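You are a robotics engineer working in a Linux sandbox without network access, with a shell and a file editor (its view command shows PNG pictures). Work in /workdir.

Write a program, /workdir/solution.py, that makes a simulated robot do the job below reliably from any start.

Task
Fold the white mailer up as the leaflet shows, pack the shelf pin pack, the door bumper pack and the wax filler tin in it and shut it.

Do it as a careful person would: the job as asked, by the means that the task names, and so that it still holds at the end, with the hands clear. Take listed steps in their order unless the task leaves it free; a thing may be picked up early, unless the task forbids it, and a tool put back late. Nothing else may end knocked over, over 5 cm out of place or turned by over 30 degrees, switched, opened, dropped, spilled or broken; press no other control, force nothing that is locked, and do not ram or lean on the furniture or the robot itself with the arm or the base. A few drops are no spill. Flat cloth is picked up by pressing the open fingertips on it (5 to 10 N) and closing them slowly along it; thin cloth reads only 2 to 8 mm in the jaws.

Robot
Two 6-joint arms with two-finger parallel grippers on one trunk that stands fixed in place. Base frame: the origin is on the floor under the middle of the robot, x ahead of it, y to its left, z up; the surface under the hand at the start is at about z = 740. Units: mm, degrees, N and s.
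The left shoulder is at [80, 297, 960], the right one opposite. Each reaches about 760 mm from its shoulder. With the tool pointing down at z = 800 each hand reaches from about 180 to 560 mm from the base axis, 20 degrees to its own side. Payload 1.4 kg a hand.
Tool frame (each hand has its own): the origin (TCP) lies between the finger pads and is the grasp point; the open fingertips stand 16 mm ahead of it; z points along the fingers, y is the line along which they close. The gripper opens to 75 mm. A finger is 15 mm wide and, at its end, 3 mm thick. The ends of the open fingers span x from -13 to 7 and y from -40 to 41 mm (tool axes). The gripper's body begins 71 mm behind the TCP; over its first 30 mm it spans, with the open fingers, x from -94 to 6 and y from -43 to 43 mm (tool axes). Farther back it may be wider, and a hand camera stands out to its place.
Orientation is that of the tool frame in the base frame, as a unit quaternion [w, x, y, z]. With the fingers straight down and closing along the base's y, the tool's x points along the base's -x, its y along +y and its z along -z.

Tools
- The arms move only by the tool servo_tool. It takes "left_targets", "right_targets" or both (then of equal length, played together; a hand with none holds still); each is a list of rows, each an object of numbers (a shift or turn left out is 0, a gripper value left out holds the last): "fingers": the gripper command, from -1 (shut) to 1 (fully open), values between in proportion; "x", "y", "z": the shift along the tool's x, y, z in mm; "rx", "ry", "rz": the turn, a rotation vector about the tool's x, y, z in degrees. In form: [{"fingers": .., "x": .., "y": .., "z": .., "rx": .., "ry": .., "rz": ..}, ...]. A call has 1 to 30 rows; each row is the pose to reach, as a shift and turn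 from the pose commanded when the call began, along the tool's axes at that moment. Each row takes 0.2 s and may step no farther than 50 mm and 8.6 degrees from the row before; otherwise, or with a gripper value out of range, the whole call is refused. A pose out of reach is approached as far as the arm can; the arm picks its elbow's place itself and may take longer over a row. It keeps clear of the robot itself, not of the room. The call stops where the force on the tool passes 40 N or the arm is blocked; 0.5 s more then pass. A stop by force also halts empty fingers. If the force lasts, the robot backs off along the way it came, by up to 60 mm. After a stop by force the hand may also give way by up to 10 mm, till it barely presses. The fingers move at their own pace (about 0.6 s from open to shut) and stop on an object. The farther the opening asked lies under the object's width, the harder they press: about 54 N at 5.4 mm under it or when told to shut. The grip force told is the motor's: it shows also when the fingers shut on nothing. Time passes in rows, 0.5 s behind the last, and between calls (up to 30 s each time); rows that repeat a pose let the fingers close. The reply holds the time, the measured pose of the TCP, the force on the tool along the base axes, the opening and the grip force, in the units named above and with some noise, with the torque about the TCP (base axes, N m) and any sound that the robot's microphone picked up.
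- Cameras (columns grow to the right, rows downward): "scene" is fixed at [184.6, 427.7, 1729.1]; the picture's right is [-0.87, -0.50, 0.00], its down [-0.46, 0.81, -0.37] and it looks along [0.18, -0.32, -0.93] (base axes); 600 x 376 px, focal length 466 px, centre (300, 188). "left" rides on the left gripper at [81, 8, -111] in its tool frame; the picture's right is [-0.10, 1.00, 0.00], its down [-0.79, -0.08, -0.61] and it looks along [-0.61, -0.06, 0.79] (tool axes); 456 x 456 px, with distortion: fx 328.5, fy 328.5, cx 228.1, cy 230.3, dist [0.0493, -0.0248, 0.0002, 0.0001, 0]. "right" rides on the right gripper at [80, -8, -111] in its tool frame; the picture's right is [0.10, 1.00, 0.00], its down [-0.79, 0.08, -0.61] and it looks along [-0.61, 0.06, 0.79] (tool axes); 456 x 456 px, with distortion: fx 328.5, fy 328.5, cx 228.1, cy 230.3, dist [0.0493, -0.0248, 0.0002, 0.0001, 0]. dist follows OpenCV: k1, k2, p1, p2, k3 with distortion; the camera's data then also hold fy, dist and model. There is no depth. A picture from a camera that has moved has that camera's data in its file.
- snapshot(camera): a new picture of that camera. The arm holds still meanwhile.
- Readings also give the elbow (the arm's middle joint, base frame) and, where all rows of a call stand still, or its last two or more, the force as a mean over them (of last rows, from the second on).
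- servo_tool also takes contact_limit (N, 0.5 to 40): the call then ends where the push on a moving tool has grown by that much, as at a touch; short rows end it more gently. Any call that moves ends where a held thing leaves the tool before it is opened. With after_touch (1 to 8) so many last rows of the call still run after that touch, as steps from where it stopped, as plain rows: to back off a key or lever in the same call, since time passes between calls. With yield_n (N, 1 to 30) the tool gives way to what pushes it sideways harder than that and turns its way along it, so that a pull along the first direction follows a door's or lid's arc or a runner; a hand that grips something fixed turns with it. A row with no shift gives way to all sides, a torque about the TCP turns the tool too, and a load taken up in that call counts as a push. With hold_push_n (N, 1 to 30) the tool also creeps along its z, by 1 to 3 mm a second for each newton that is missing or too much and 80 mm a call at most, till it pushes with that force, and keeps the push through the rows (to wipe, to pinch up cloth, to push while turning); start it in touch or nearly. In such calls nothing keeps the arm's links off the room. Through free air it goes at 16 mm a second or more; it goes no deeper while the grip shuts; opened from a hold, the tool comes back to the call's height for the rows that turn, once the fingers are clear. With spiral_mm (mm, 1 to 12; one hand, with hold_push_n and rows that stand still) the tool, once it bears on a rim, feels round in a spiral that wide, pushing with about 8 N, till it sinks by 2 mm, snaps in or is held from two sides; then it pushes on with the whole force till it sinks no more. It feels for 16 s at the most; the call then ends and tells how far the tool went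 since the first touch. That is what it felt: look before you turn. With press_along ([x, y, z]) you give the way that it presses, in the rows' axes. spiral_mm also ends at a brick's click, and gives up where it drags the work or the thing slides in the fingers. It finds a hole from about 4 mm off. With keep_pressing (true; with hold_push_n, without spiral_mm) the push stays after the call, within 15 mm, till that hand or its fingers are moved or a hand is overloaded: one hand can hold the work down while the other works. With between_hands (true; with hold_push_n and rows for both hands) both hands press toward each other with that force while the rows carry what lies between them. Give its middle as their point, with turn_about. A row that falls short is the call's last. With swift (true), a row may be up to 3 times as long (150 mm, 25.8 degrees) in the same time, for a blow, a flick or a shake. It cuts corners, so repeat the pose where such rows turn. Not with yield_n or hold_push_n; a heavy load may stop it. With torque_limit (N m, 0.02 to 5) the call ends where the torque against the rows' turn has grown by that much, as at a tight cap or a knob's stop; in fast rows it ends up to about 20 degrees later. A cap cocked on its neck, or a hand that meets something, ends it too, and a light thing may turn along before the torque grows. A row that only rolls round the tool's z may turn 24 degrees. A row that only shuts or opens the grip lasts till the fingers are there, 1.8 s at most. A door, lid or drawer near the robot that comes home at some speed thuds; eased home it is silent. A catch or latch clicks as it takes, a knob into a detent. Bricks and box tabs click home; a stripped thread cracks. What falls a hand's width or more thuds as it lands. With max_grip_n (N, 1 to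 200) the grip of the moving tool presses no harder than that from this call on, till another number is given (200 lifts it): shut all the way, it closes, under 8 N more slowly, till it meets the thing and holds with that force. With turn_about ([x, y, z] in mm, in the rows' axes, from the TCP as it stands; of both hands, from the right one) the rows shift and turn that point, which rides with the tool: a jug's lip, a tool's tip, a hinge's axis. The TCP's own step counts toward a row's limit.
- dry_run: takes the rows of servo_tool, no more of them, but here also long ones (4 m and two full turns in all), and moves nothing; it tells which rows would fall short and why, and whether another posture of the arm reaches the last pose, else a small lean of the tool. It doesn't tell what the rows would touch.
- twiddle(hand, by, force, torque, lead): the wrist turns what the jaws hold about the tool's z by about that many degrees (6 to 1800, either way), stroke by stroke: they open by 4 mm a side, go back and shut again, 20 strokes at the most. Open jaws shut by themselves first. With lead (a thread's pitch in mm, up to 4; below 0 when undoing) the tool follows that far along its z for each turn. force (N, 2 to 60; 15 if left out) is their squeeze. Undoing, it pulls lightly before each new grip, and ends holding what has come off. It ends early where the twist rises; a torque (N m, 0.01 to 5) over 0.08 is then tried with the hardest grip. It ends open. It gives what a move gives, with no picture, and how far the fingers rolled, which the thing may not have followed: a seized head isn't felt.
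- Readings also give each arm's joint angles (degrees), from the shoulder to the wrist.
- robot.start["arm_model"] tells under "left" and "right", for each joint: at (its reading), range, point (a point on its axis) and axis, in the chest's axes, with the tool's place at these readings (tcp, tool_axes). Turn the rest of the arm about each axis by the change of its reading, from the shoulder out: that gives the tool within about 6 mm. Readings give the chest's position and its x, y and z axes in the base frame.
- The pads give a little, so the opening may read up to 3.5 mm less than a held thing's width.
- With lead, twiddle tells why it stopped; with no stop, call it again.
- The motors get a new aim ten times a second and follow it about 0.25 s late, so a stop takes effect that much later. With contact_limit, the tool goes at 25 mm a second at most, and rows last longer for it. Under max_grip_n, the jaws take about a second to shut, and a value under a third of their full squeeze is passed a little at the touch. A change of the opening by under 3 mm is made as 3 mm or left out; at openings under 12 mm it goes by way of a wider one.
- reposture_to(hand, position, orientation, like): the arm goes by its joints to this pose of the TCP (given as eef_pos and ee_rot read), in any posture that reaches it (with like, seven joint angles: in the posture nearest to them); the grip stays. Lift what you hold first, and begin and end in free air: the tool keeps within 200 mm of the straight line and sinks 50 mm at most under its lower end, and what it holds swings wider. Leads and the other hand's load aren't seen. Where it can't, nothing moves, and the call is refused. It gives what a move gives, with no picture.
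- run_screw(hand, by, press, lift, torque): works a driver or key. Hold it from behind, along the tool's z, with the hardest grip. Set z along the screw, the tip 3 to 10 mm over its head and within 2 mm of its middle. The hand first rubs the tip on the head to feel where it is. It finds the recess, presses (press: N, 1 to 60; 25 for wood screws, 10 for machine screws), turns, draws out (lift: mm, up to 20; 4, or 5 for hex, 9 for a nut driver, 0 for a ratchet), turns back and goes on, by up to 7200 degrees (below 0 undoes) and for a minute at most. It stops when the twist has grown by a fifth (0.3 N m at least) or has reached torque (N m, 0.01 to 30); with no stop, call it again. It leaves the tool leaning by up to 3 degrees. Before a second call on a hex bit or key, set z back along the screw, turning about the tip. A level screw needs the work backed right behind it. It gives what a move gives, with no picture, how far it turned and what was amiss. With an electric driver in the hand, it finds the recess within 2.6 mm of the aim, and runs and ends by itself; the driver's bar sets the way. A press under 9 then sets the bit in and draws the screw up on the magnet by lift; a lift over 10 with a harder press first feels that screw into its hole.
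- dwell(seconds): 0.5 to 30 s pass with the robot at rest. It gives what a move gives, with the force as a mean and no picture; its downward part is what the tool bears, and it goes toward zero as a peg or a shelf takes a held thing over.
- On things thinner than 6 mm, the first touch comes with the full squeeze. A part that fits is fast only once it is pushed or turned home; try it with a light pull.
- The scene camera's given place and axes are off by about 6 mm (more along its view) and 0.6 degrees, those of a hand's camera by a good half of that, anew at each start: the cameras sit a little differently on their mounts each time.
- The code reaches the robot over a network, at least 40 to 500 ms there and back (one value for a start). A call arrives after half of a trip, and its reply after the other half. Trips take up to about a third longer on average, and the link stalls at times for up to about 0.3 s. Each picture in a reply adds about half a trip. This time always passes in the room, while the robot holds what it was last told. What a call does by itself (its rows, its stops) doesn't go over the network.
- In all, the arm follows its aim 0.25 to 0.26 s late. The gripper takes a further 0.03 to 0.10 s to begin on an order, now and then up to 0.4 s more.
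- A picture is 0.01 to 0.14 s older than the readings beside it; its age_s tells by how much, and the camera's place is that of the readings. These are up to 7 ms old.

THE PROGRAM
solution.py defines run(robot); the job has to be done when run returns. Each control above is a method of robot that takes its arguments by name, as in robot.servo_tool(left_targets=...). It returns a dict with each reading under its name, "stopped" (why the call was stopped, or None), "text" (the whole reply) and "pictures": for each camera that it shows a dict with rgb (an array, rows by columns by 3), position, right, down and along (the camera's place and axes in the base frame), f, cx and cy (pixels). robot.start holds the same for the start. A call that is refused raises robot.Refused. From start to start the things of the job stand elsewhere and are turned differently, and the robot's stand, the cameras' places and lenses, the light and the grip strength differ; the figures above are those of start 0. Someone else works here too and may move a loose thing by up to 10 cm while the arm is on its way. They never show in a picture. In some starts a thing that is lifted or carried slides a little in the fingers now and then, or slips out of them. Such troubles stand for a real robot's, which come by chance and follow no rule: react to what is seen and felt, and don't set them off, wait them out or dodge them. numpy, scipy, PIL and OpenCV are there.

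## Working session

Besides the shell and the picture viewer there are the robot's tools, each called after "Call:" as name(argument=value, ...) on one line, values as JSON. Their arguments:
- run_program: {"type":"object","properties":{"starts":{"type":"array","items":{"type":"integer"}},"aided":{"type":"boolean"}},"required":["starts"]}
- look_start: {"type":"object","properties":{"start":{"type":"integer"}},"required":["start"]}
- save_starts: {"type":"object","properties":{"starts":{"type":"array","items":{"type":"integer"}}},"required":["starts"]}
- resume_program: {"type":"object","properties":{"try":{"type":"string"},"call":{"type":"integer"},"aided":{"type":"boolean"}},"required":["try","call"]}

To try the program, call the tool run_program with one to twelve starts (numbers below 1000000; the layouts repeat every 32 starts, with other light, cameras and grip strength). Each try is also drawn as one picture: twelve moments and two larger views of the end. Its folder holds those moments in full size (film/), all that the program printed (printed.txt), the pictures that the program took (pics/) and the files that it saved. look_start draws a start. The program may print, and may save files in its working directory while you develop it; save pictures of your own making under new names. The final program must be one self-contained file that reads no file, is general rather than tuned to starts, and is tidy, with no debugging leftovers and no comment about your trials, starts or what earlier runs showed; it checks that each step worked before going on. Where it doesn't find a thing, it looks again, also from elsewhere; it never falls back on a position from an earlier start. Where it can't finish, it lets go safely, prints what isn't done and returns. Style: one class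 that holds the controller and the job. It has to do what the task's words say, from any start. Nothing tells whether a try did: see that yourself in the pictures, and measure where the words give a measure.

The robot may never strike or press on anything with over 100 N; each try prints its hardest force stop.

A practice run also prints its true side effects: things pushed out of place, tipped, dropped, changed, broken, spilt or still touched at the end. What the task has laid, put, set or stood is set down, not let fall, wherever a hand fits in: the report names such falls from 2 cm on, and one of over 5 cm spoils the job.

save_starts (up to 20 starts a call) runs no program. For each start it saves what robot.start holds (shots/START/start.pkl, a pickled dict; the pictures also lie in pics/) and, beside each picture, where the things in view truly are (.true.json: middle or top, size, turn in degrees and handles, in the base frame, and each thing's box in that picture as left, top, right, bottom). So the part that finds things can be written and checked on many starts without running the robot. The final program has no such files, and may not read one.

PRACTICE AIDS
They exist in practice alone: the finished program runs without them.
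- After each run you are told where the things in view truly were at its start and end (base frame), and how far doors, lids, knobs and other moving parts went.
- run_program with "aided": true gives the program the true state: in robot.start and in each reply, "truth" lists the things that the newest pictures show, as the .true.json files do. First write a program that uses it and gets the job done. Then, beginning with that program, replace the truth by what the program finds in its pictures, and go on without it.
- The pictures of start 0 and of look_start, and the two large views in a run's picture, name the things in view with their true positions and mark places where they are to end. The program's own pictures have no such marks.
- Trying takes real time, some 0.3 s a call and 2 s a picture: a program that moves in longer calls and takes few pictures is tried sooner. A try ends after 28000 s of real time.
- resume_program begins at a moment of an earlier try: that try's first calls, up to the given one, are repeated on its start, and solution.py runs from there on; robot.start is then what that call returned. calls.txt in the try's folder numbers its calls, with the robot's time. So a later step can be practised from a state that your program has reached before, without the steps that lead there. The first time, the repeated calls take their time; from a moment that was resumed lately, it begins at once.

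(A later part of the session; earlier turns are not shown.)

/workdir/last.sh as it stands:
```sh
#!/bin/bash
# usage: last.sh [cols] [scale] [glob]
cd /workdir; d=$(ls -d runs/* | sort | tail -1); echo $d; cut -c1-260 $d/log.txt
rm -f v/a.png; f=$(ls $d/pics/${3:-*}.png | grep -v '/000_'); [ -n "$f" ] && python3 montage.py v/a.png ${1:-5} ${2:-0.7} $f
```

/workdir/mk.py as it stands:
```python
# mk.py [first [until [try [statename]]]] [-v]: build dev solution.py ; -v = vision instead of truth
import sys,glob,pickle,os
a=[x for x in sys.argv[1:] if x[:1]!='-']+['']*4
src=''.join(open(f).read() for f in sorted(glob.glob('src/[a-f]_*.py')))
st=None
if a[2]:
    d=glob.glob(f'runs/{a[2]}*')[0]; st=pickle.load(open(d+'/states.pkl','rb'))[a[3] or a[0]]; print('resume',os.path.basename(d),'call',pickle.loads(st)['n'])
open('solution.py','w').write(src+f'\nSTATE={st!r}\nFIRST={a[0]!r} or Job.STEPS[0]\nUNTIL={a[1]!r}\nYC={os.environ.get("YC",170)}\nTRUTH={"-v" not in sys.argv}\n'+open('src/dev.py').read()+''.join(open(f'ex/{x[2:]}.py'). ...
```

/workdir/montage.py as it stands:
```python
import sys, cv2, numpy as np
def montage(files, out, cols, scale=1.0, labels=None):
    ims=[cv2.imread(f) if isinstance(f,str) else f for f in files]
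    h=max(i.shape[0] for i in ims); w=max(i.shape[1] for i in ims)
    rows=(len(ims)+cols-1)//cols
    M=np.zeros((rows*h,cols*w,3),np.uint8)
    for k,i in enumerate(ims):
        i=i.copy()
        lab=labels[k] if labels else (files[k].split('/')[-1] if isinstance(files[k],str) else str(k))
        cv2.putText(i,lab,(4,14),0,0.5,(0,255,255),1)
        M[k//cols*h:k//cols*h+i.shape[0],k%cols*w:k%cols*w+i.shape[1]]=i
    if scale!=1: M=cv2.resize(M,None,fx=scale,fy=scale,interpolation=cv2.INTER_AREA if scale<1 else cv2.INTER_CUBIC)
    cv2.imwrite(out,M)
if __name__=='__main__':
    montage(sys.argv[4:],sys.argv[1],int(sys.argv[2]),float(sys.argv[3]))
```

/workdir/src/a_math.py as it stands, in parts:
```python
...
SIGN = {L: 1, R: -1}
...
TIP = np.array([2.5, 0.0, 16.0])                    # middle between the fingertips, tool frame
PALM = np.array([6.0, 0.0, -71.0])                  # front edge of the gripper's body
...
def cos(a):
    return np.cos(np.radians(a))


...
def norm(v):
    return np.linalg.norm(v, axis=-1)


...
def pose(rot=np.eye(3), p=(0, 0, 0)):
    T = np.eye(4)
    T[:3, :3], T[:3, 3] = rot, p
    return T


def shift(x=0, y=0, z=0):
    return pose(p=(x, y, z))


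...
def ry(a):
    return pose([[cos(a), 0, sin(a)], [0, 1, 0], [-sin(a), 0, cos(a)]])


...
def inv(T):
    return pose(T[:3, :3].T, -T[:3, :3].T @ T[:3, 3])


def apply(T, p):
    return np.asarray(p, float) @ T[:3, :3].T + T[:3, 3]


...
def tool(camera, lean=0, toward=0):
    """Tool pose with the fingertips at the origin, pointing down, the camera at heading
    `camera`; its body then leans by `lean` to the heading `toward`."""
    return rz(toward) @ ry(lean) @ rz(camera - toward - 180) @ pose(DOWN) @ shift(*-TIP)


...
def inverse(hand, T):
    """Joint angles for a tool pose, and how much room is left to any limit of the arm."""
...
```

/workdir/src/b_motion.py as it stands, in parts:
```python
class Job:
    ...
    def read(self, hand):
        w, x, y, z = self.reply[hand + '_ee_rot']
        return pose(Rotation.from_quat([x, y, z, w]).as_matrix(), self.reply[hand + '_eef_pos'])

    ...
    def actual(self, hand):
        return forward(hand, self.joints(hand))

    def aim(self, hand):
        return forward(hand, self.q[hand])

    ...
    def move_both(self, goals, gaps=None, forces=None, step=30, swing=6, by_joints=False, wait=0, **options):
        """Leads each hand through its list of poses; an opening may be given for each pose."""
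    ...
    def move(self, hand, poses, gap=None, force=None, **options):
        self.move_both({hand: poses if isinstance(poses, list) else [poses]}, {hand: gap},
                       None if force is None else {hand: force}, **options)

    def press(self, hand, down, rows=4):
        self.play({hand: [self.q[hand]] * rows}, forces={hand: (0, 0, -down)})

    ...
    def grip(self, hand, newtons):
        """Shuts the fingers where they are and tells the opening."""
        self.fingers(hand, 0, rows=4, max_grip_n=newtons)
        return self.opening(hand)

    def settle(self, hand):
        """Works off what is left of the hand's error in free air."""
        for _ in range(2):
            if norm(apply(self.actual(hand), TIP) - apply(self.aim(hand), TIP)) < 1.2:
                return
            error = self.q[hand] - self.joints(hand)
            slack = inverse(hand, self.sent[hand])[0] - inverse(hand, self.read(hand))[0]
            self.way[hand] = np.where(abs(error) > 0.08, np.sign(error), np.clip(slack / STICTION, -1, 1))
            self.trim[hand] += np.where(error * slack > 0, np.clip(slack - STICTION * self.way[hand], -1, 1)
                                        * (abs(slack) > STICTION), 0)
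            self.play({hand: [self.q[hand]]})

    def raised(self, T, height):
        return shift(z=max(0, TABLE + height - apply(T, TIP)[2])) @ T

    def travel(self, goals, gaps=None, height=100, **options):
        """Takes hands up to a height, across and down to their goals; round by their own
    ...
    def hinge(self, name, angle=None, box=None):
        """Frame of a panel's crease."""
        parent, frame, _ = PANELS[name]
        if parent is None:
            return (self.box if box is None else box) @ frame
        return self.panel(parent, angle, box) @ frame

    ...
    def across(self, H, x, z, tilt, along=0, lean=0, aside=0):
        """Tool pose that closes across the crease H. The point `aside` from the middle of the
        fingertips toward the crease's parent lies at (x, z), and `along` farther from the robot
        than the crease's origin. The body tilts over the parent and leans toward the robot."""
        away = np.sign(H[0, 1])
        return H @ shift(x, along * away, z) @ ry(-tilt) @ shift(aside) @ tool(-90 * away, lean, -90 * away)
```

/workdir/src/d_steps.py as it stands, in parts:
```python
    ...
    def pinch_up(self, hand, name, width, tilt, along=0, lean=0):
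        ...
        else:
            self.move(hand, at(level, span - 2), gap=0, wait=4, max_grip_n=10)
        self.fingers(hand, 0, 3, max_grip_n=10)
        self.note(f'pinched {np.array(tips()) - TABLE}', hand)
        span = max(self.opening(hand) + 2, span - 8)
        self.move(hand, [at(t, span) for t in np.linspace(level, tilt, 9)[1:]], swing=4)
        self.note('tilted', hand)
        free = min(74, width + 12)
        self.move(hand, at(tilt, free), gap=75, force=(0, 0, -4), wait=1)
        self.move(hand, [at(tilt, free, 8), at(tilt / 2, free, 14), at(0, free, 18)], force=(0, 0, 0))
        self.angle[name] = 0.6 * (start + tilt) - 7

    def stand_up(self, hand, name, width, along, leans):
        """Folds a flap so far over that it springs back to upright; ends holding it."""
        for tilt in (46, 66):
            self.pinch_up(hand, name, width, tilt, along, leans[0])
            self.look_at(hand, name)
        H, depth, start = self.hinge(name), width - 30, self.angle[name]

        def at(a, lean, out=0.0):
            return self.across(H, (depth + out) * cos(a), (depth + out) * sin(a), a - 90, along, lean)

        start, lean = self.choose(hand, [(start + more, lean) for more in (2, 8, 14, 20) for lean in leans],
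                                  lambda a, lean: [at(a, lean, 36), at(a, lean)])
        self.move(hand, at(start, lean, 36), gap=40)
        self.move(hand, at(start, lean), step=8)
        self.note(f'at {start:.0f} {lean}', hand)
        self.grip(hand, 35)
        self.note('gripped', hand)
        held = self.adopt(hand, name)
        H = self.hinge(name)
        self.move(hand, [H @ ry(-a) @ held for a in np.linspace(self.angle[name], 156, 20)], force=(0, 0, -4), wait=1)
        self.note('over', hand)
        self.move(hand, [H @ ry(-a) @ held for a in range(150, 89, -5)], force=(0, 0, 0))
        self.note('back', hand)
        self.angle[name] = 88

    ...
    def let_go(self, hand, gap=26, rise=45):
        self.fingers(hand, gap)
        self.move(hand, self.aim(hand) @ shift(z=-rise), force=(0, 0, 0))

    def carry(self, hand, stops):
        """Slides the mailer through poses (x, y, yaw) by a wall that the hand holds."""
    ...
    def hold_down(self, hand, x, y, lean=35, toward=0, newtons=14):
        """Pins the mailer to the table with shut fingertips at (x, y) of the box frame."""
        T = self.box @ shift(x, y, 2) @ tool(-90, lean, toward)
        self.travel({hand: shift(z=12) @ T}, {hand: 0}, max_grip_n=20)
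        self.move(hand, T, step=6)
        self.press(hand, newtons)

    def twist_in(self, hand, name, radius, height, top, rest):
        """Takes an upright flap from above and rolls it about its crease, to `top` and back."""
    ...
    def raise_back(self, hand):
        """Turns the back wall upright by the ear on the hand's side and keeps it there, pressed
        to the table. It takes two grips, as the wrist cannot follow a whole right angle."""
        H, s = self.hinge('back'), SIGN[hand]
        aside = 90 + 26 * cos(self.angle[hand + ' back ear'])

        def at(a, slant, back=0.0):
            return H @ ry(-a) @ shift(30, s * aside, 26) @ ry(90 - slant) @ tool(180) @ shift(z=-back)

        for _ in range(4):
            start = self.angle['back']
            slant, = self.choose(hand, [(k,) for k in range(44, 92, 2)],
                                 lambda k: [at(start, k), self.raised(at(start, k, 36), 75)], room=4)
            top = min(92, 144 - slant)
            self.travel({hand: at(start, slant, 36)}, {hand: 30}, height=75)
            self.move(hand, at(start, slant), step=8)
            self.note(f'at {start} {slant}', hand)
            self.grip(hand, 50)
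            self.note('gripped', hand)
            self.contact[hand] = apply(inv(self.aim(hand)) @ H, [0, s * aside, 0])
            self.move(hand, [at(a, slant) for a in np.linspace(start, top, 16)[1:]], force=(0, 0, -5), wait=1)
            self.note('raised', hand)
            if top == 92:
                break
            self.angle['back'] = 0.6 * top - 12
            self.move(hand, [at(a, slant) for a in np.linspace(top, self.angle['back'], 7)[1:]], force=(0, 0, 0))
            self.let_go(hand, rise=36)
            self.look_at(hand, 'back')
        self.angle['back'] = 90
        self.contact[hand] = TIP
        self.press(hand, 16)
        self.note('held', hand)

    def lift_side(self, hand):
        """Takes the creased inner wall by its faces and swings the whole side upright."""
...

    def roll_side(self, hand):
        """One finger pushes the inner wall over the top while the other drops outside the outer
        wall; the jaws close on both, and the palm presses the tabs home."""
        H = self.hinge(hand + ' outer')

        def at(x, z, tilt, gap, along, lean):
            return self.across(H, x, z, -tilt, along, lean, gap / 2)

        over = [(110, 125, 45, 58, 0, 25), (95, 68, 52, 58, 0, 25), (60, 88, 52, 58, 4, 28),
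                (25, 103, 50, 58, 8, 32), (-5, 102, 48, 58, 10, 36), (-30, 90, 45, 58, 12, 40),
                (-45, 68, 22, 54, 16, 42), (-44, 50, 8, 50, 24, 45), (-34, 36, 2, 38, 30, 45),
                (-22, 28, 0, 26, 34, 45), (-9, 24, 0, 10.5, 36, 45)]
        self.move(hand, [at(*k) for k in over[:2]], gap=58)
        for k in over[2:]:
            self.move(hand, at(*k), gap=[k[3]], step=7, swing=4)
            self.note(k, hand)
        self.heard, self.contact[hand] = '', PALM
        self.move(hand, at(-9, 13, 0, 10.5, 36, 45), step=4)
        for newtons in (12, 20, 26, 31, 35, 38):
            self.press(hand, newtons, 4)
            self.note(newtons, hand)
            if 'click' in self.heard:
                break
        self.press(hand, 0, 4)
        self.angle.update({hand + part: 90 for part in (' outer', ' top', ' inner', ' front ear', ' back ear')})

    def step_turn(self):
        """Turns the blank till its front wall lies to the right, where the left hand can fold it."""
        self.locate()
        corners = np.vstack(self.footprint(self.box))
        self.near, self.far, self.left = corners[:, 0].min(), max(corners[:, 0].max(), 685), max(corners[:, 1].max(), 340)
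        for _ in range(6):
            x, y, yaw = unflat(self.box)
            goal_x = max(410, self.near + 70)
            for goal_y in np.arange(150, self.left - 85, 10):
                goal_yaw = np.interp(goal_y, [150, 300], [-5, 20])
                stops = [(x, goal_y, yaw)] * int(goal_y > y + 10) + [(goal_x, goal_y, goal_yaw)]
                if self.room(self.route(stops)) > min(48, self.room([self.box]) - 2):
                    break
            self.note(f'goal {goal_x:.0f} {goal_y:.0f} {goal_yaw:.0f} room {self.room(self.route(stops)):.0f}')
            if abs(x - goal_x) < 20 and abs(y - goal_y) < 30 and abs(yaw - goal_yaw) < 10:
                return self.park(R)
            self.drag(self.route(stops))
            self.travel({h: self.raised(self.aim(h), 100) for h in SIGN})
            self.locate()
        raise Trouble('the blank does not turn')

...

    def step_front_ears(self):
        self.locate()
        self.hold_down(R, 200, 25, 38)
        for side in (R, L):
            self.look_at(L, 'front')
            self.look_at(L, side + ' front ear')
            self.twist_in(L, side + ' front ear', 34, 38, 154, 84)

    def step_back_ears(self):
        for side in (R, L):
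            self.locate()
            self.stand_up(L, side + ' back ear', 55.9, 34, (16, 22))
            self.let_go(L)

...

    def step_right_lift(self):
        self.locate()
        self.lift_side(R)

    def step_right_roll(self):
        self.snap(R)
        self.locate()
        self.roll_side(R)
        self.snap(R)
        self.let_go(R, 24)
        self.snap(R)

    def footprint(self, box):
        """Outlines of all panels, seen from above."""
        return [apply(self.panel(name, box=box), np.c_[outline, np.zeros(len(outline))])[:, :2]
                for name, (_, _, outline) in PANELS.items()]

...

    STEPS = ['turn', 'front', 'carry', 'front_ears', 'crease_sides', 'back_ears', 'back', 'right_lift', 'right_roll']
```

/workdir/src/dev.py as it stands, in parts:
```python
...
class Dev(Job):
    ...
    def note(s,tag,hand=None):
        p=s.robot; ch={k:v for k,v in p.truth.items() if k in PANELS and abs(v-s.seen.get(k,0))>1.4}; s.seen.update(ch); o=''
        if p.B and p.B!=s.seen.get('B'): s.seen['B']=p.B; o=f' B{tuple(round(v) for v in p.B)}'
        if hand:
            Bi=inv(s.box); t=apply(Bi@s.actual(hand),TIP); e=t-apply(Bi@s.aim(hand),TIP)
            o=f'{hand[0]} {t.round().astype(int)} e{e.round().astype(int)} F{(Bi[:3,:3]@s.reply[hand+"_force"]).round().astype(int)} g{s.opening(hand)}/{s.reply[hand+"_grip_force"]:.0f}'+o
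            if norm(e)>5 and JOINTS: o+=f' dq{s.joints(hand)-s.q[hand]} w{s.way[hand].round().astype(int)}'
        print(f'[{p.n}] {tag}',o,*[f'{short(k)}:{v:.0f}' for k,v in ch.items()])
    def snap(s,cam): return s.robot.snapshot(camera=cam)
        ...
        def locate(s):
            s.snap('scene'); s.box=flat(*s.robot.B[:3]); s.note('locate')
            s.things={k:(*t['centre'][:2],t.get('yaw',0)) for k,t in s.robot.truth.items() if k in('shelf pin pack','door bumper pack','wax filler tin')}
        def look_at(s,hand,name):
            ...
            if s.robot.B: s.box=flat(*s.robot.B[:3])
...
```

```bash
cd /workdir; tail -8 runs/033*/calls.txt | cut -c1-400; ls runs/033*; grep -il blocked runs/*/log.txt runs/*/printed.txt runs/*/calls.txt 2>/dev/null
```

```text
244 516.2 s servo_tool
245 517.6 s servo_tool
246 519.0 s servo_tool
247 520.5 s servo_tool
248 522.5 s servo_tool
249 524.7 s servo_tool
250 526.4 s servo_tool
251 526.8 s snapshot
calls.txt
film
film.png
log.txt
pics
printed.txt
solution.py
states.pkl
runs/033_start18/log.txt
```

```bash
cd /workdir; python3 - <<'E'
import re
s=open('src/d_steps.py').read()
a=s.index('    def roll_side(self, hand):'); b=s.index('    def step_turn(self):')
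new='''    def roll_side(self, hand):
        """One finger pushes the inner wall over the top while the other drops outside the outer
        wall; the palm then presses the tabs home as the jaws close on both walls."""
        H, rest, bend = self.hinge(hand + ' outer'), self.angle[hand + ' outer'], self.angle[hand + ' inner'] + 3

        def at(outer, bent, tilt, gap, lean, along, off=2.0):
            frame = ry(-outer) @ shift(65) @ ry(-bent / 4) @ shift(6.8) @ ry(-bent * 3 / 4)
            x, _, z = apply(frame, (50, 0, -off))
            return self.across(H, x, z, -tilt, along, lean, gap / 2)

        def astride(z, gap):
            return self.across(H, gap / 2 - 8 if gap < 12 else 2 - gap / 2, z, 0, 28, 47) if 0 else self.across(H, 2 - gap / 2, z, 0, 28, 47)

        over = [(rest, bend, 45, 58, 25, 10, 22), (rest, bend, 48, 58, 28, 14), (60, bend + 3, 48, 60, 34, 20),
                (80, bend + 8, 46, 64, 40, 26), (92, 45, 42, 68, 45, 28), (93, 70, 30, 70, 47, 28), (93, 95, 16, 66, 47, 28),
                (92, 120, 6, 56, 47, 28), (91, 140, 0, 42, 47, 28), (90, 155, 0, 30, 47, 28)]
        self.move(hand, [shift(z=35) @ at(*over[0]), at(*over[0])], gap=58)
        for k in over[1:]:
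            self.move(hand, at(*k), gap=[k[3]], step=9, swing=4, force=(0, 0, -3 if k[1] > 60 else 0))
            self.note(k, hand)
        self.heard, self.contact[hand] = '', PALM
        self.move(hand, astride(13, 30), step=4, force=(0, 0, -8))
        self.note('down', hand)
        for newtons, gap in ((16, 30), (20, 22), (22, 15), (24, 10.5), (28, 10.5), (32, 10.5), (36, 10.5)):
            self.move(hand, astride(12, gap), gap=[gap], step=2, force=(0, 0, -newtons), wait=3)
            self.note(f'{newtons} {gap} lean {np.degrees(np.arccos(-self.actual(hand)[2, 2])):.0f} err {norm(self.read(hand)[:3, 3] - self.sent[hand][:3, 3]):.0f} {inverse(hand, self.sent[hand])[0] - inverse(hand, self.read(hand))[0]}', hand)
            if 'click' in self.heard:
                break
        self.press(hand, 0, 4)
        self.angle.update({hand + part: 90 for part in (' outer', ' top', ' inner', ' front ear', ' back ear')})

'''
new=new.replace("return self.across(H, gap / 2 - 8 if gap < 12 else 2 - gap / 2, z, 0, 28, 47) if 0 else self.across(H, 2 - gap / 2, z, 0, 28, 47)","return self.across(H, 2 - gap / 2, z, 0, 28, 47)")
s=s[:a]+new+s[b:]
s=s.replace("""        self.snap(R)
        self.locate()
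        self.roll_side(R)""","""        self.look_at(R, 'right outer')
        self.look_at(R, 'right inner')
        self.locate()
        self.roll_side(R)""")
open('src/d_steps.py','w').write(s)
E
python3 mk.py right_roll '' 033; python3 sim.py
```

```text
resume 033_start18 call 234
right_roll   clear 26; room 36; table 19; panel 3 (fingers:339 r right front ear body);
ok calls 22 time 31
```

Call:
resume_program(try="033_start18", call=234, aided=true)

```text
start 18: the program ran to its end; ended at 536 s after 23 calls; force stops 0; side effects: wj mailer left back ear is still touched; wj mailer right side is still touched; wj mailer right inner is still touched; wj mailer right roll is still touched; picture: runs/034_start18/film.png
truly, at the start (base frame, mm): white mailer middle [444.0, 116.0, 741.0], turned -90.0 degrees; shelf pin pack middle [561.0, -162.0, 749.0], turned 156.0 degrees; white mailer inside top [448.0, 116.0, 743.0], turned -90.0 degrees; door bumper pack middle [611.0, -77.0, 748.0], turned -87.0 degrees; wax filler tin middle [370.0, -177.0, 749.0], turned -148.0 degrees; white mailer front wall middle [351.0, 116.0, 741.0], turned to 0.0 degrees (shut 90.0, open 0.0); white mailer left front ear middle [352.0, 234.0, 741.0], turned to -0.0 degrees (shut 90.0, open 0.0); white mailer right front ear middle [351.0, -1.0, 741.0], turned to -0.0 degrees (shut 90.0, open 0.0); white mailer right inner wall middle [443.0, -81.0, 741.0], turned to 0.0 degrees (shut 90.0, open 0.0); white mailer right wall top middle [443.0, -46.0, 741.0], turned to 0.0 degrees (shut 90.0, open 0.0); white mailer right outer wall middle [444.0, -10.0, 741.0], turned to 0.0 degrees (shut 90.0, open 0.0); white mailer left outer wall middle [445.0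, 242.0, 741.0], turned to 0.0 degrees (shut 90.0, open 0.0); white mailer left wall top middle [445.0, 278.0, 741.0], turned to 0.0 degrees (shut 90.0, open 0.0); black liner middle [500.0, -235.0, 747.0], turned 0.0 degrees; white mailer left inner wall middle [446.0, 313.0, 741.0], turned to 0.0 degrees (shut 90.0, open 0.0); white mailer back wall middle [539.0, 115.0, 741.0], turned to -0.0 degrees (shut 90.0, open 0.0)
truly, at the end (base frame, mm): white mailer middle [377.0, 185.0, 742.0], turned -91.0 degrees; shelf pin pack middle [561.0, -162.0, 749.0], turned 156.0 degrees; white mailer inside top [381.0, 185.0, 744.0], turned -91.0 degrees; door bumper pack middle [611.0, -77.0, 748.0], turned -87.0 degrees; wax filler tin middle [370.0, -177.0, 749.0], turned -148.0 degrees; white mailer left back ear middle [412.0, 274.0, 774.0], turned to 89.5 degrees (shut 90.0, open 0.0); white mailer right outer wall middle [376.0, 92.0, 774.0], turned to 90.4 degrees (shut 90.0, open 0.0); white mailer right inner wall middle [376.0, 98.0, 778.0], turned to 121.1 degrees (shut 90.0, open 0.0); white mailer right wall top middle [376.0, 95.0, 808.0], turned to 58.4 degrees (shut 90.0, open 0.0); white mailer right front ear middle [338.0, 95.0, 776.0], turned to 90.0 degrees (shut 90.0, open 0.0); white mailer left outer wall middle [379.0, 311.0, 743.0], turned to 0.7 degrees (shut 90.0, open 0.0); white mailer left wall top middle [380.0, 347.0, 744.0], turned to -0.4 degrees (shut 90.0, open 0.0); white mailer left lid wing middle [439.0, 289.0, 869.0], turned to 1.2 degrees (shut 90.0, open 0.0); white mailer back wall middle [439.0, 184.0, 775.0], turned to 90.4 degrees (shut 90.0, open 0.0); white mailer right lid wing middle [436.0, 77.0, 867.0], turned to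 0.7 degrees (shut 90.0, open 0.0); white mailer left inner wall middle [380.0, 379.0, 757.0], turned to 23.3 degrees (shut 90.0, open 0.0)
truly, parts that move: white mailer front wall turns from 90 (shut) to 0 (open) degrees: 0 at the start, 0 to 78.7 on the way, 76.2 at the end; white mailer left front ear turns from 90 (shut) to 0 (open) degrees: -0 at the start, -0 to -0 on the way, -0 at the end; white mailer right front ear turns from 90 (shut) to 0 (open) degrees: -0 at the start, -0 to 91 on the way, 90 at the end; white mailer right inner wall turns from 90 (shut) to 0 (open) degrees: 0 at the start, 0 to 122.3 on the way, 121.1 at the end; white mailer right wall top turns from 90 (shut) to 0 (open) degrees: 0 at the start, -0.2 to 58.4 on the way, 58.4 at the end; white mailer right outer wall turns from 90 (shut) to 0 (open) degrees: 0 at the start, 0 to 90.4 on the way, 90.4 at the end; white mailer left outer wall turns from 90 (shut) to 0 (open) degrees: 0 at the start, 0 to 0.8 on the way, 0.7 at the end; white mailer left wall top turns from 90 (shut) to 0 (open) degrees: 0 at the start, -0.4 to 0 on the way, -0.4 at the end
```

```bash
cd /workdir; ./last.sh 4 0.7
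```

```text
runs/034_start18
== right_roll [234] t=498
[235] look right outer (model 42)  B(374, 184, -91, 0)
[236] look right inner (model 24) 
[237] locate 
[239] (34.1, 27.8, 48, 58, 28, 14) r [198  10  60] e[ 2 -4 -4] F[1 1 1] g58.1/0
[240] (60, 30.8, 48, 60, 34, 20) r [150  20  90] e[ 0  0 -2] F[ 1  0 -2] g58.1/0 ri:28 rt:3 ro:60 rbe:88
[241] (80, 35.8, 46, 64, 40, 26) r [111  25  90] e[ 4 -1 -6] F[ 3 -3  1] g64.0/0 rfe:86 ri:34 rt:5 ro:78
[242] (92, 45, 42, 68, 45, 28) r [80 29 84] e[ 1  1 -2] F[ 2 -1  1] g67.0/0 B(375, 184, -91, 0) rfe:90 ri:41 rt:8 ro:90 rbe:90
[243] (93, 70, 30, 70, 47, 28) r [75 25 62] e[  4  -3 -10] F[ 2 -1  3] g69.9/0 ri:70 rt:14
[244] (93, 95, 16, 66, 47, 28) r [73 23 47] e[  4  -5 -11] F[ 3 -1  2] g67.3/0 ri:98
[245] (92, 120, 6, 56, 47, 28) r [68 24 41] e[-4 -4 -4] F[ 5 -1  3] g56.2/1 rfe:89 ri:112 rt:10 ro:88
[246] (91, 140, 0, 42, 47, 28) r [72 25 34] e[-4 -3 -1] F[ 2 -1  3] g43.7/10 ri:122 rt:14 ro:90
[247] (90, 155, 0, 30, 47, 28) r [77 26 33] e[-4 -2  5] F[ 4 -3  8] g35.9/24 ri:119 rt:24
[248] down r [79 27 30] e[-1 -1 16] F[ 6 -7 17] g32.6/18 ri:116 rt:31
[249] 16 30 lean 50 err 107 [-1.2  7.3  3.5  3.7 -5.7  0.2] r [80 27 26] e[ 0 -1 12] F[ 2 -6 21] g31.1/10 rfe:91 rt:36
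[250] 20 22 lean 50 err 108 [-1.4  6.5  3.1  7.1 -6.3 -0.5] r [84 28 20] e[0 0 7] F[ 2 -5 21] g25.5/28 rfe:89 rt:42
[251] 22 15 lean 50 err 117 [-1.4  6.7  4.1  7.1 -6.5 -0.4] r [87 27 18] e[ 0 -1  5] F[-1 -4 20] g21.5/24 rt:48
[252] 24 10.5 lean 49 err 123 [-1.3  7.2  4.4  6.9 -6.9 -0.6] r [93 26 16] e[ 3 -2  3] F[-1 -4 23] g12.6/13 ri:122 rt:52
  [253] !! stopped in row 4 (right hand): the held thing left the tool; the commanded pose is now the measured one 
[254] 28 10.5 lean 48 err 137 [-0.9  8.3  4.   9.7 -6.5  0.8] r [96 26 10] e[ 6 -2 -4] F[ 3 -5 26] g8.1/53 B(377, 185, -91, 0) rt:58
[255] 32 10.5 lean 49 err 145 [-1.   9.7  4.4  8.1 -5.5  0.9] r [96 26  9] e[ 6 -2 -4] F[-4  0 30] g8.1/53
  [256] !! stopped in row 4 (right hand): the arm was blocked; the commanded pose is now the measured one 
  File stream:298 < play:269 < move_both:328 < move:332 < roll_side:606 < step_right_roll:676 < run:812
Trouble('stopped in row 4 (right hand): the arm was blocked; the commanded pose is now the measured one')
[257] last 
```

```bash
cd /workdir
grep -n -A22 "== front \[" runs/026*/log.txt runs/03[01]*/log.txt | cut -c1-200 | cut -d/ -f3- | tail -24; grep -A22 "== carry" runs/032*/log.txt | cut -c1-200; cat lay.py | head -30
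```

```text
--
log.txt:1:== front [33] t=68
log.txt-2-[34] locate  B(411, 154, -11, 0)
log.txt-3-[44] pinched [1.7 1.6] l [-30 -97   2] e[ 5 -6  1] F[ 1 -2 16] g61.8/10 B(411, 153, -11, 0) dq[ 0.  -0.6  0.6 -1.9 -1.   0.3] w[-1 -1  1 -1 -1 -1]
log.txt-4-[45] tilted l [-31 -84  24] e[ 4 -3 -1] F[-3 -4 18] g61.4/7 dq[ 0.2  0.2  0.  -1.6 -0.5  0.5] w[-1  1  1 -1 -1 -1] front:48
log.txt-5-[48] look front (model 21)  B(411, 156, -11, 0) front:20
log.txt-6-[57] pinched [1.9 5.7] l [-30 -93   4] e[ 5 -4  1] F[ 2 -2 16] g63.3/6 B(411, 155, -11, 0) dq[-0.  -0.6  0.8 -2.  -0.8  0. ] w[-1 -1  1 -1 -1 -1]
log.txt-7-[58] tilted l [-31 -72  30] e[ 4  0 -2] F[ 0 -3 17] g57.7/8 B(411, 156, -11, 0) front:84
log.txt-8-[61] look front (model 45)  B(405, 158, -12, 0) front:40
log.txt-9-[63] at 42 18 l [-37 -86  21] e[-2  1 -3] F[ 2 -3 -1] g41.8/0
log.txt-10-[64] gripped l [-36 -83  24] e[-1  4 -1] F[ 1 -2 -1] g2.2/32 B(406, 158, -12, 0)
log.txt-11-[66] over l [-36 -30  25] e[ 0  0 10] F[-4 -1 11] g5.2/31 B(410, 168, -12, 4) dq[-0.4 -1.  -0.1  1.4 -1.7 -0.1] w[-1  1 -1 -1 -1 -1] front:146 lfe:-19 rfe:-19 back:4
log.txt-12-[67] back l [-37 -62  34] e[-1 -1 -1] F[-1  2  0] g2.2/29 B(408, 162, -13, 1) front:88 lfe:-8 rfe:-8 back:1
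log.txt-13-== carry [67] t=145
log.txt-14-== front_ears [70] t=153
log.txt-15-[71] locate  B(387, 198, -91, 0) front:80
log.txt-16-[75] look front (model 88)  B(387, 199, -91, 0)
log.txt-17-[76] look right front ear (model -15) 
log.txt-18-[78] above l [125 -86  79] e[ 2 -4 -3] F[0 1 1] g36.3/0 dq[ 0.7  0.4  0.3 -0.2 -0.   0.6] w[ 1  1  1 -1  1  1]
log.txt-19-[79] down l [121 -75  35] e[-2 -2 -3] F[-2 -1  2] g36.3/0
log.txt-20-[80] gripped l [123 -71  34] e[-1  2 -4] F[1 1 2] g2.2/33 B(387, 199, -91, 1) front:78
log.txt-21-[81] over l [ 61 -52  42] e[2 2 0] F[ 2  1 -2] g2.2/33 rfe:153 ri:2 rt:2 ro:-5
log.txt-22-[85] look front (model 79)  B(387, 199, -91, 0) rfe:80 ri:0 ro:-1
log.txt-23-[86] look left front ear (model -15) 
== carry [67] t=145
== front_ears [70] t=153
[71] locate  B(387, 168, -91, 0) front:80
[75] look front (model 88)  B(387, 169, -91, 0)
[76] look right front ear (model -15) 
[78] above l [124 -86  79] e[ 1 -4 -3] F[-1 -1  1] g36.3/0 dq[ 0.6  0.3  0.5 -0.3 -0.1  0.3] w[ 1  1  1 -1  1  1]
[79] down l [123 -75  34] e[-1 -2 -4] F[-1  0  2] g36.3/0
[80] gripped l [123 -70  34] e[ 0  3 -4] F[0 1 0] g2.2/33 B(386, 169, -91, 1) dq[-0.1  0.7  0.2 -1.2  0.6 -0.5] w[-1  1  1 -1  0 -1] front:78
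[81] over l [ 62 -51  42] e[3 3 1] F[ 3  1 -3] g2.2/33 B(386, 169, -91, 2) rfe:152 ri:3 rt:2 ro:-7
[85] look front (model 79)  B(386, 169, -91, 0) front:80 rfe:80 ri:0 rt:0 ro:-0
[86] look left front ear (model -15) 
[87] above l [-125  -87   78] e[-1 -6 -4] F[ 1 -1  1] g36.3/0 dq[-0.6 -0.   1.  -0.3 -0.1 -0.3] w[-1  1  1 -1 -1  1]
[88] down l [-121  -79   35] e[ 2 -6 -2] F[1 1 1] g36.3/0 dq[ 0.2 -0.1  0.9  0.1 -0.1  0.4] w[ 1  1  1 -1 -1  1]
[89] gripped l [-122  -76   35] e[ 2 -2 -3] F[0 1 0] g2.2/28 B(386, 169, -90, 0)
[90] over l [-55 -53  41] e[ 4  0 -1] F[ 2  1 -2] g2.2/28 B(386, 169, -90, 1) lfe:155 ro:-3
== crease_sides [93] t=205
[96] locate  B(385, 165, -91, 0) lfe:82 ro:-0
[109] pinched [2.9 2.7] l [202  34   3] e[8 1 2] F[ 2  2 14] g59.6/9 B(385, 164, -91, 0) dq[ 0.  -0.6  0.7 -1.6 -1.5  0.5] w[-1 -1  1 -1  0 -1] ri:2
[110] tilted l [185  32  28] e[ 4 -1  1] F[ 4 -1 18] g59.6/8 B(385, 165, -91, 0) ri:54
[113] look right inner (model 24)  B(385, 168, -91, 0) ri:24
[114] locate 
[125] pinched [0.7 0.1] l [-198   28    0] e[-4 -5 -1] F[ 0  0 14] g60.7/8 B(385, 169, -91, 0) dq[ 0.  -0.3  0.6  0.1  1.4 -0.2] w[ 1 -1  1 -1  1  1] li:2
[126] tilted l [-182   29   27] e[-1 -4  0] F[-2 -3 17] g60.7/7 li:54
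from vis0 import *
import json,glob
L=[]
for s in range(32):
    th={}
    for f in glob.glob(f'shots/{s}/pics/*.true.json'):
        for t in json.load(open(f))['things']: th.setdefault(t['name']+(str(t.get('centre')) if 'mailer' not in t['name'] and t['name'] not in('shelf pin pack','door bumper pack','wax filler tin') else ''),t)
    L.append(th)
if __name__=='__main__':
    ims=[]
    for s,th in enumerate(L):
        im=np.full((270,300,3),255,np.uint8); px=lambda P:np.c_[150+(-np.asarray(P)[:,1]+100)*.3,270-(np.asarray(P)[:,0]-0)*.3].astype(np.int32)
        for n,t in th.items():
            if n=='white mailer':
                B=pose(Rz(t['yaw']),t['centre']); o=np.array([p for q in OUT[:-4] for p in q]); o=np.r_[o,o[::-1]*[-1,1]]
                cv2.polylines(im,[px(ap(B,np.c_[o,o[:,0]*0]))],True,(0,0,0),1); cv2.putText(im,f"{s}: {t['centre'][0]:.0f},{t['centre'][1]:.0f} {t['yaw']:.0f}",(2,12),0,.45,(0,0,200))
            elif 'mailer' not in n and 'size' in t and 'centre' in t:
                B=pose(Rz(t.get('yaw',0)),t['centre']); a,b=np.array(t['size'][:2])/2
                col={'shelf':(255,0,0),'door ':(0,140,255),'wax f':(0,160,0)}.get(n[:5],(120,120,120))
                cv2.fillPoly(im,[px(ap(B,[[a,b,0],[-a,b,0],[-a,-b,0],[a,-b,0]]))],col)
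        for y in(300,-300): cv2.circle(im,tuple(map(int,px([[60,y]])[0])),5,(0,0,255),-1)
        cv2.rectangle(im,(0,0),(299,269),(200,200,200)); ims.append(im)
    cv2.imwrite('v/a.png',np.vstack([np.hstack(ims[i:i+6]+[ims[0]*0]*(6-len(ims[i:i+6]))) for i in range(0,32,6)]))
```

```bash
cd /workdir; python3 - <<'E'
s=open('src/d_steps.py').read()
a=s.index("        self.heard, self.contact[hand] = '', PALM"); b=s.index('    def step_turn(self):')
s=s[:a]+'''        self.move(hand, astride(19, 10.5), gap=[0], step=3, force=(0, 0, -5), wait=2, max_grip_n=20)
        self.note('shut', hand)
        self.move(hand, astride(16, 10.5), gap=16, wait=2)
        self.heard, self.contact[hand] = '', PALM
        self.move(hand, astride(12, 10.5), gap=10.5, wait=2)
        for newtons in (14, 20, 25, 29, 32, 35, 38):
            self.move(hand, astride(11, 10.5), force=apply(pose(self.box[:3, :3]), (0, newtons / 5, -newtons)), wait=3)
            self.note(f'{newtons} lean {np.degrees(np.arccos(-self.actual(hand)[2, 2])):.0f} err {norm(self.read(hand)[:3, 3] - self.sent[hand][:3, 3]):.0f}', hand)
            if 'click' in self.heard:
                break
        self.press(hand, 8, 4)
        self.angle.update({hand + part: 90 for part in (' outer', ' top', ' inner', ' front ear', ' back ear')})

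    def push_over(self, hand, name, peak):
        """Lays an upright wall over with the shut fingertips, to give its crease more set."""
        H = self.hinge(name)

        def at(a, off=3.0):
            return shift(*apply(H @ ry(-a), (46, 25, -off))) @ tool(90, np.interp(a, [80, 150], [38, 12]), 180)

        start = self.angle[name]
        self.travel({hand: at(start, 18)}, {hand: 0}, max_grip_n=20)
        self.move(hand, [at(a) for a in np.linspace(start, peak, 12)], step=9, force=(0, 0, -3), wait=1)
        self.note('over', hand)
        self.close_in({hand: at(peak)}, 10)
        self.note('closed in', hand)
        self.move(hand, [at(a) for a in np.linspace(peak - 10, 100, 5)] + [at(80, 18)], step=12, force=(0, 0, 0))

    def fin(self, hand, a, slant, back=0.0):
        """Tool pose that holds the back ear on the hand's side while the back wall stands at `a`."""
        aside = SIGN[hand] * (90 + 26 * cos(self.angle[hand + ' back ear']))
        return self.hinge('back') @ ry(-a) @ shift(30, aside, 26) @ ry(90 - slant) @ tool(180) @ shift(z=-back)

'''+s[b:]
a=s.index("        H, s = self.hinge('back'), SIGN[hand]"); b=s.index("        for _ in range(4):\n            start = self.angle['back']")
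s=s[:a]+'''        def at(*where):
            return self.fin(hand, *where)

'''+s[b:]
s=s.replace("self.contact[hand] = apply(inv(self.aim(hand)) @ H, [0, s * aside, 0])","self.contact[hand] = apply(inv(self.aim(hand)) @ self.hinge('back'), [0, 90 * SIGN[hand], 0])")
s=s.replace('''        self.contact[hand] = TIP
        self.press(hand, 16)
        self.note('held', hand)
''','')
s=s.replace('''        for _ in range(2):
            lag = {h: (apply(poses[h][-1], TIP) - apply(self.actual(h), TIP))[:2] for h in SIGN}
            self.move_both({h: [shift(*np.clip(lag[h], -20, 20)) @ self.aim(h)] for h in SIGN}, step=8, wait=1)
''','''        self.close_in({h: poses[h][-1] for h in SIGN}, (20, 20, 0))
''')
a=s.index("    def step_front_ears(self):"); b=s.index("    def step_back_ears(self):")
s=s[:a]+'''    def step_set_front(self):
        self.locate()
        self.hold_down(R, 200, 25, 38)
        self.look_at(L, 'front')
        for _ in range(3):
            if self.angle['front'] >= 85:
                break
            self.push_over(L, 'front', 163 + 5 * _)
            self.look_at(L, 'front')

    def step_front_ears(self):
        for side in (R, L):
            self.look_at(L, 'front')
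            self.look_at(L, side + ' front ear')
            self.twist_in(L, side + ' front ear', 34, 38, 154, 84)

'''+s[b:]
a=s.index("    def step_right_lift(self):"); b=s.index("    def footprint(self, box):")
s=s[:a]+'''    def step_hand_over(self):
        self.locate()
        self.look_at(R, 'right back ear')
        self.travel({R: self.fin(R, 90, 44, 50)}, {R: 34})
        self.move(R, self.fin(R, 90, 44), step=8)
        self.grip(R, 50)
        self.note('gripped', R)
        self.contact[R] = apply(inv(self.aim(R)) @ self.hinge('back'), [0, -90, 0])
        self.let_go(L)
        self.press(R, 10)
        self.note('held', R)

    def step_left_lift(self):
        self.locate()
        self.look_at(L, 'left inner')
        self.lift_side(L)

    def step_left_roll(self):
        self.look_at(L, 'left outer')
        self.look_at(L, 'left inner')
        self.roll_side(L)
        self.grip(L, 30)
        self.let_go(R)

    def step_right_lift(self):
        self.locate()
        self.look_at(R, 'right inner')
        self.lift_side(R)
        self.carry(L, [(385, 120, -90)])

    def step_right_roll(self):
        self.locate()
        self.look_at(R, 'right outer')
        self.look_at(R, 'right inner')
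        self.roll_side(R)
        self.let_go(R, 24)
        self.snap(R)

'''+s[b:]
s=s.replace("'carry', 'front_ears', 'crease_sides', 'back_ears', 'back', 'right_lift', 'right_roll']","'carry', 'set_front', 'front_ears', 'crease_sides', 'back_ears', 'back', 'hand_over', 'left_lift', 'left_roll', 'right_lift', 'right_roll']")
open('src/d_steps.py','w').write(s)
s=open('src/b_motion.py').read()
s=s.replace('''    def raised(self, T, height):''','''    def close_in(self, goals, most):
        """Moves the aims on by what the loaded fingertips fall short of their goals."""
        for _ in range(2):
            lag = {h: apply(T, TIP) - apply(self.actual(h), TIP) for h, T in goals.items()}
            self.move_both({h: [shift(*np.clip(lag[h], -np.array(most), most)) @ self.aim(h)] for h in goals}, step=8, wait=1)

    def raised(self, T, height):''')
open('src/b_motion.py','w').write(s)
E
python3 mk.py carry '' 031; python3 sim.py
```

```text
resume 031_start18 call 67
carry        clear 56; room 39; table 114;
set_front    clear 107; room 21; table 44;
front_ears   clear 15; room 22; table 124;
crease_sides clear 119; room 13; table 44; panel 9;
back_ears    clear 133; room 10; table 5 (stand_up:475 ); panel 2 (stand_up:475 l right back ear body);
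back         clear 77; room 7; table 19; panel 6 (raise_back:554 l front cam);
hand_over    clear 46; room 19; table 39; panel 15;
left_lift    clear 38; room 11; table 15; panel 7 (lift_side:575 l tuck body);
left_roll    clear 43; room 22; table 18; panel 2 (roll_side:600 l left inner body);
right_lift   clear 51; room 10; table 15; panel 3 (carry:501 l left inner body);
right_roll   clear 39; room 35; table 18; panel 2 (roll_side:600 r right inner body);
ok calls 224 time 372
```

Call:
resume_program(try="031_start18", call=67, aided=true)

```text
start 18: the program ran to its end; ended at 541 s after 193 calls; force stops 0; side effects: wj mailer right back ear is still touched; picture: runs/035_start18/film.png
truly, at the start (base frame, mm): white mailer middle [444.0, 116.0, 741.0], turned -90.0 degrees; shelf pin pack middle [561.0, -162.0, 749.0], turned 156.0 degrees; white mailer inside top [448.0, 116.0, 743.0], turned -90.0 degrees; door bumper pack middle [611.0, -77.0, 748.0], turned -87.0 degrees; wax filler tin middle [370.0, -177.0, 749.0], turned -148.0 degrees; white mailer front wall middle [351.0, 116.0, 741.0], turned to 0.0 degrees (shut 90.0, open 0.0); white mailer left front ear middle [352.0, 234.0, 741.0], turned to -0.0 degrees (shut 90.0, open 0.0); white mailer right front ear middle [351.0, -1.0, 741.0], turned to -0.0 degrees (shut 90.0, open 0.0); white mailer right inner wall middle [443.0, -81.0, 741.0], turned to 0.0 degrees (shut 90.0, open 0.0); white mailer right wall top middle [443.0, -46.0, 741.0], turned to 0.0 degrees (shut 90.0, open 0.0); white mailer right outer wall middle [444.0, -10.0, 741.0], turned to 0.0 degrees (shut 90.0, open 0.0); white mailer left outer wall middle [445.0, 242.0, 741.0], turned to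 0.0 degrees (shut 90.0, open 0.0); white mailer left wall top middle [445.0, 278.0, 741.0], turned to 0.0 degrees (shut 90.0, open 0.0); black liner middle [500.0, -235.0, 747.0], turned 0.0 degrees; white mailer left inner wall middle [446.0, 313.0, 741.0], turned to 0.0 degrees (shut 90.0, open 0.0); white mailer back wall middle [539.0, 115.0, 741.0], turned to -0.0 degrees (shut 90.0, open 0.0)
truly, at the end (base frame, mm): white mailer middle [380.0, 191.0, 742.0], turned -93.0 degrees; shelf pin pack middle [561.0, -162.0, 749.0], turned 156.0 degrees; white mailer inside top [384.0, 191.0, 743.0], turned -93.0 degrees; door bumper pack middle [611.0, -77.0, 748.0], turned -87.0 degrees; wax filler tin middle [370.0, -177.0, 749.0], turned -148.0 degrees; white mailer right back ear middle [426.0, 99.0, 782.0], turned to 89.7 degrees (shut 90.0, open 0.0); white mailer right outer wall middle [374.0, 65.0, 742.0], turned to 0.1 degrees (shut 90.0, open 0.0); white mailer right front ear middle [338.0, 98.0, 775.0], turned to 79.6 degrees (shut 90.0, open 0.0); white mailer left front ear middle [347.0, 288.0, 776.0], turned to 80.5 degrees (shut 90.0, open 0.0); white mailer right wall top middle [372.0, 30.0, 742.0], turned to -0.3 degrees (shut 90.0, open 0.0); white mailer left back ear middle [436.0, 282.0, 782.0], turned to 81.7 degrees (shut 90.0, open 0.0); white mailer back wall middle [456.0, 187.0, 771.0], turned to 63.8 degrees (shut 90.0, open 0.0); white mailer right inner wall middle [370.0, -3.0, 754.0], turned to 23.7 degrees (shut 90.0, open 0.0); white mailer right lid wing middle [491.0, 79.0, 855.0], turned to 0.6 degrees (shut 90.0, open 0.0); white mailer left outer wall middle [387.0, 317.0, 742.0], turned to 0.4 degrees (shut 90.0, open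 0.0); white mailer left lid wing middle [502.0, 291.0, 855.0], turned to 1.0 degrees (shut 90.0, open 0.0)
truly, parts that move: white mailer front wall turns from 90 (shut) to 0 (open) degrees: 0 at the start, 0 to 147.2 on the way, 83.9 at the end; white mailer left front ear turns from 90 (shut) to 0 (open) degrees: -0 at the start, -24.4 to 154.3 on the way, 80.5 at the end; white mailer right front ear turns from 90 (shut) to 0 (open) degrees: -0 at the start, -24.4 to 152.8 on the way, 79.6 at the end; white mailer right inner wall turns from 90 (shut) to 0 (open) degrees: 0 at the start, 0 to 54.2 on the way, 23.7 at the end; white mailer right wall top turns from 90 (shut) to 0 (open) degrees: 0 at the start, -0.4 to 1.3 on the way, -0.3 at the end; white mailer right outer wall turns from 90 (shut) to 0 (open) degrees: 0 at the start, -4.7 to 0.9 on the way, 0.1 at the end; white mailer left outer wall turns from 90 (shut) to 0 (open) degrees: 0 at the start, -0.1 to 1.3 on the way, 0.4 at the end; white mailer left wall top turns from 90 (shut) to 0 (open) degrees: 0 at the start, -0.3 to 0.1 on the way, -0.2 at the end
```

```bash
cd /workdir; ./last.sh 4 0.7 '2[3-9]*' | awk '/== crease_sides/{s=1} /== back \[/{s=0} !s||/==/||/!!/'
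```

```text
runs/035_start18
== carry [67] t=145
== set_front [70] t=153
[71] locate  B(387, 168, -91, 0) front:80
[75] look front (model 88)  B(387, 169, -91, 0)
[78] over l [ 20 -37  20] e[ -5 -19   2] F[ 0 -7 10] g0.0/0 front:142 lfe:-12 rfe:-12
[80] closed in l [ 20 -36  19] e[-16 -38   5] F[-1 -9 13] g0.0/0 front:145 lfe:-19 rfe:-19
[82] look front (model 79)  front:83 lfe:-8 rfe:-8
[85] over l [ 20 -36  20] e[ -5 -19   6] F[-1 -7 11] g0.0/0 front:142 lfe:-13 rfe:-13
[87] closed in l [ 20 -34  18] e[-15 -37  15] F[ 0 -9 19] g0.0/0 front:147 lfe:-24 rfe:-24
[89] look front (model 83)  front:86 lfe:-10 rfe:-10
== front_ears [89] t=189
[90] look front (model 86) 
[91] look right front ear (model -15) 
[93] above l [121 -73  82] e[-3  0 -2] F[ 0 -1  1] g35.9/0
[94] down l [121 -70  37] e[-3  0 -2] F[1 1 0] g35.9/0
[95] gripped l [122 -67  36] e[-2  3 -3] F[1 0 1] g2.2/33 B(387, 169, -91, 1) front:84 rfe:-11
[96] over l [ 63 -47  40] e[4 2 0] F[2 2 0] g2.2/32 rfe:153 ri:2 ro:-5
[100] look front (model 86)  B(387, 169, -91, 0) front:86 rfe:80 ri:0 ro:-1
[101] look left front ear (model -15) 
[103] above l [-126  -74   82] e[-2 -1 -2] F[0 1 1] g36.3/0
[104] down l [-125  -73   37] e[-1 -3 -2] F[1 0 2] g36.3/0
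[105] gripped l [-124  -73   36] e[ 0 -3 -3] F[0 0 1] g2.2/29
[106] over l [-54 -49  39] e[ 5  1 -1] F[ 1  2 -2] g2.2/29 B(387, 169, -91, 1) front:84 lfe:154 ro:-2
== crease_sides [109] t=234
== back_ears [144] t=306
== back [218] t=460
[219] locate  lbe:82
[222] at 0.0 82 l [-93  90  26] e[-2 -1 -2] F[-1  2  1] g30.3/0
[223] gripped l [-93  89  25] e[-2 -2 -3] F[ 0 -3  1] g2.2/53 B(381, 181, -93, 0) lbe:90
[224] raised l [-91  46  34] e[ 0 -7 -6] F[ 0 -1  9] g2.2/53 B(374, 181, -92, 0) back:61
[228] look back (model 25)  B(386, 180, -92, 24) back:24 lbe:82
[230] at 24.2 56 l [-93  75  34] e[-2 -3 -4] F[ 0 -6  1] g30.0/0
[231] gripped l [-93  75  33] e[-3 -3 -4] F[-1 -2  2] g2.2/53 B(385, 184, -92, 24) lbe:90
[232] raised l [-90  32  30] e[ 1 -5 -2] F[ 0 -1  9] g2.2/54 B(375, 184, -93, 0) back:63
[236] look back (model 41)  B(386, 184, -92, 26) back:26 lbe:82
[238] at 26.0 54 l [-93  76  38] e[-2 -1  0] F[ 1 -1  1] g30.0/0
[239] gripped l [-93  75  37] e[-2 -2 -1] F[-1 -1  3] g2.2/53 B(385, 188, -93, 26) lbe:90
[240] raised l [-90  32  32] e[ 1 -3  1] F[ 0 -3 12] g2.2/53 B(379, 188, -93, 0) back:64
[244] look back (model 42)  B(387, 188, -92, 28) back:28 lbe:82
[246] at 27.8 52 l [-93  74  38] e[-2 -1  0] F[0 1 2] g30.0/0
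[247] gripped l [-93  73  35] e[-2 -3 -3] F[0 2 1] g2.2/54 B(387, 192, -92, 28) lbe:90
[248] raised l [-90  32  30] e[ 1 -2 -1] F[-1 -4 12] g2.2/53 B(380, 192, -93, 0) back:64
== hand_over [248] t=522
[249] locate 
[250] look right back ear (model 88) 
[253] gripped r [91 37 32] e[-3  2  1] F[ 1 -2  0] g2.2/54 B(380, 191, -93, 0) rbe:90
[256] held r [92 35 29] e[-2  0 -2] F[ 0  0 10] g2.2/53 lbe:82
== left_lift [256] t=538
[257] locate 
[258] look left inner (model 0) 
  File solve:238 < travel:375 < lift_side:570 < step_left_lift:713 < run:865
Trouble('the left hand cannot reach [384. 459. 841.]')
[260] last 
```

```bash
cd /workdir
python3 - <<'E'
s=open('src/d_steps.py').read()
s=s.replace("""force=(0, 0, -4), wait=1)
        self.note('over', hand)
""","""force=(0, 0, -4), wait=1)
        self.note('over', hand)
        if name == 'front':
            self.robot.dwell(seconds=15)
""")
s=s.replace("""        self.note('over', hand)
        self.move(hand, [at(a) for a in np.linspace(top, rest, 10)[1:]], swing=8)
""","""        self.note('over', hand)
        if 'right' in name:
            self.robot.dwell(seconds=15)
        else:
            self.move(hand, [at(a) for a in [130, 110, 130, top] * 3], swing=8)
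        self.move(hand, [at(a) for a in np.linspace(top, rest, 10)[1:]], swing=8)
""").replace("34, 38, 154, 84)","34, 38, 154, 92)")
s=s.replace("for _ in range(3):\n            if self.angle['front'] >= 85:","for _ in range(0):\n            if self.angle['front'] >= 85:")
s=s.replace("""        self.locate()
        self.raise_back(L)
""","""        self.locate()
        self.hold_down(R, 128, -25, 42)
        self.raise_back(L)
""").replace("""        self.locate()
        self.look_at(R, 'right back ear')
""","""        self.locate()
        self.press(L, 8)
        self.look_at(R, 'right back ear')
""")
s=s.replace("range(150, 89, -5)], force","range(150, 94, -5)], force")
open('src/d_steps.py','w').write(s)
E
python3 mk.py front crease_sides 026; python3 sim.py
```

```text
resume 026_start18 call 33
front        clear 51; room 8; table 10;
carry        clear 77; room 43; table 116;
set_front    clear 120; room 21; table 44;
front_ears   clear 15; room 22; table 124;
ok calls 62 time 115
```

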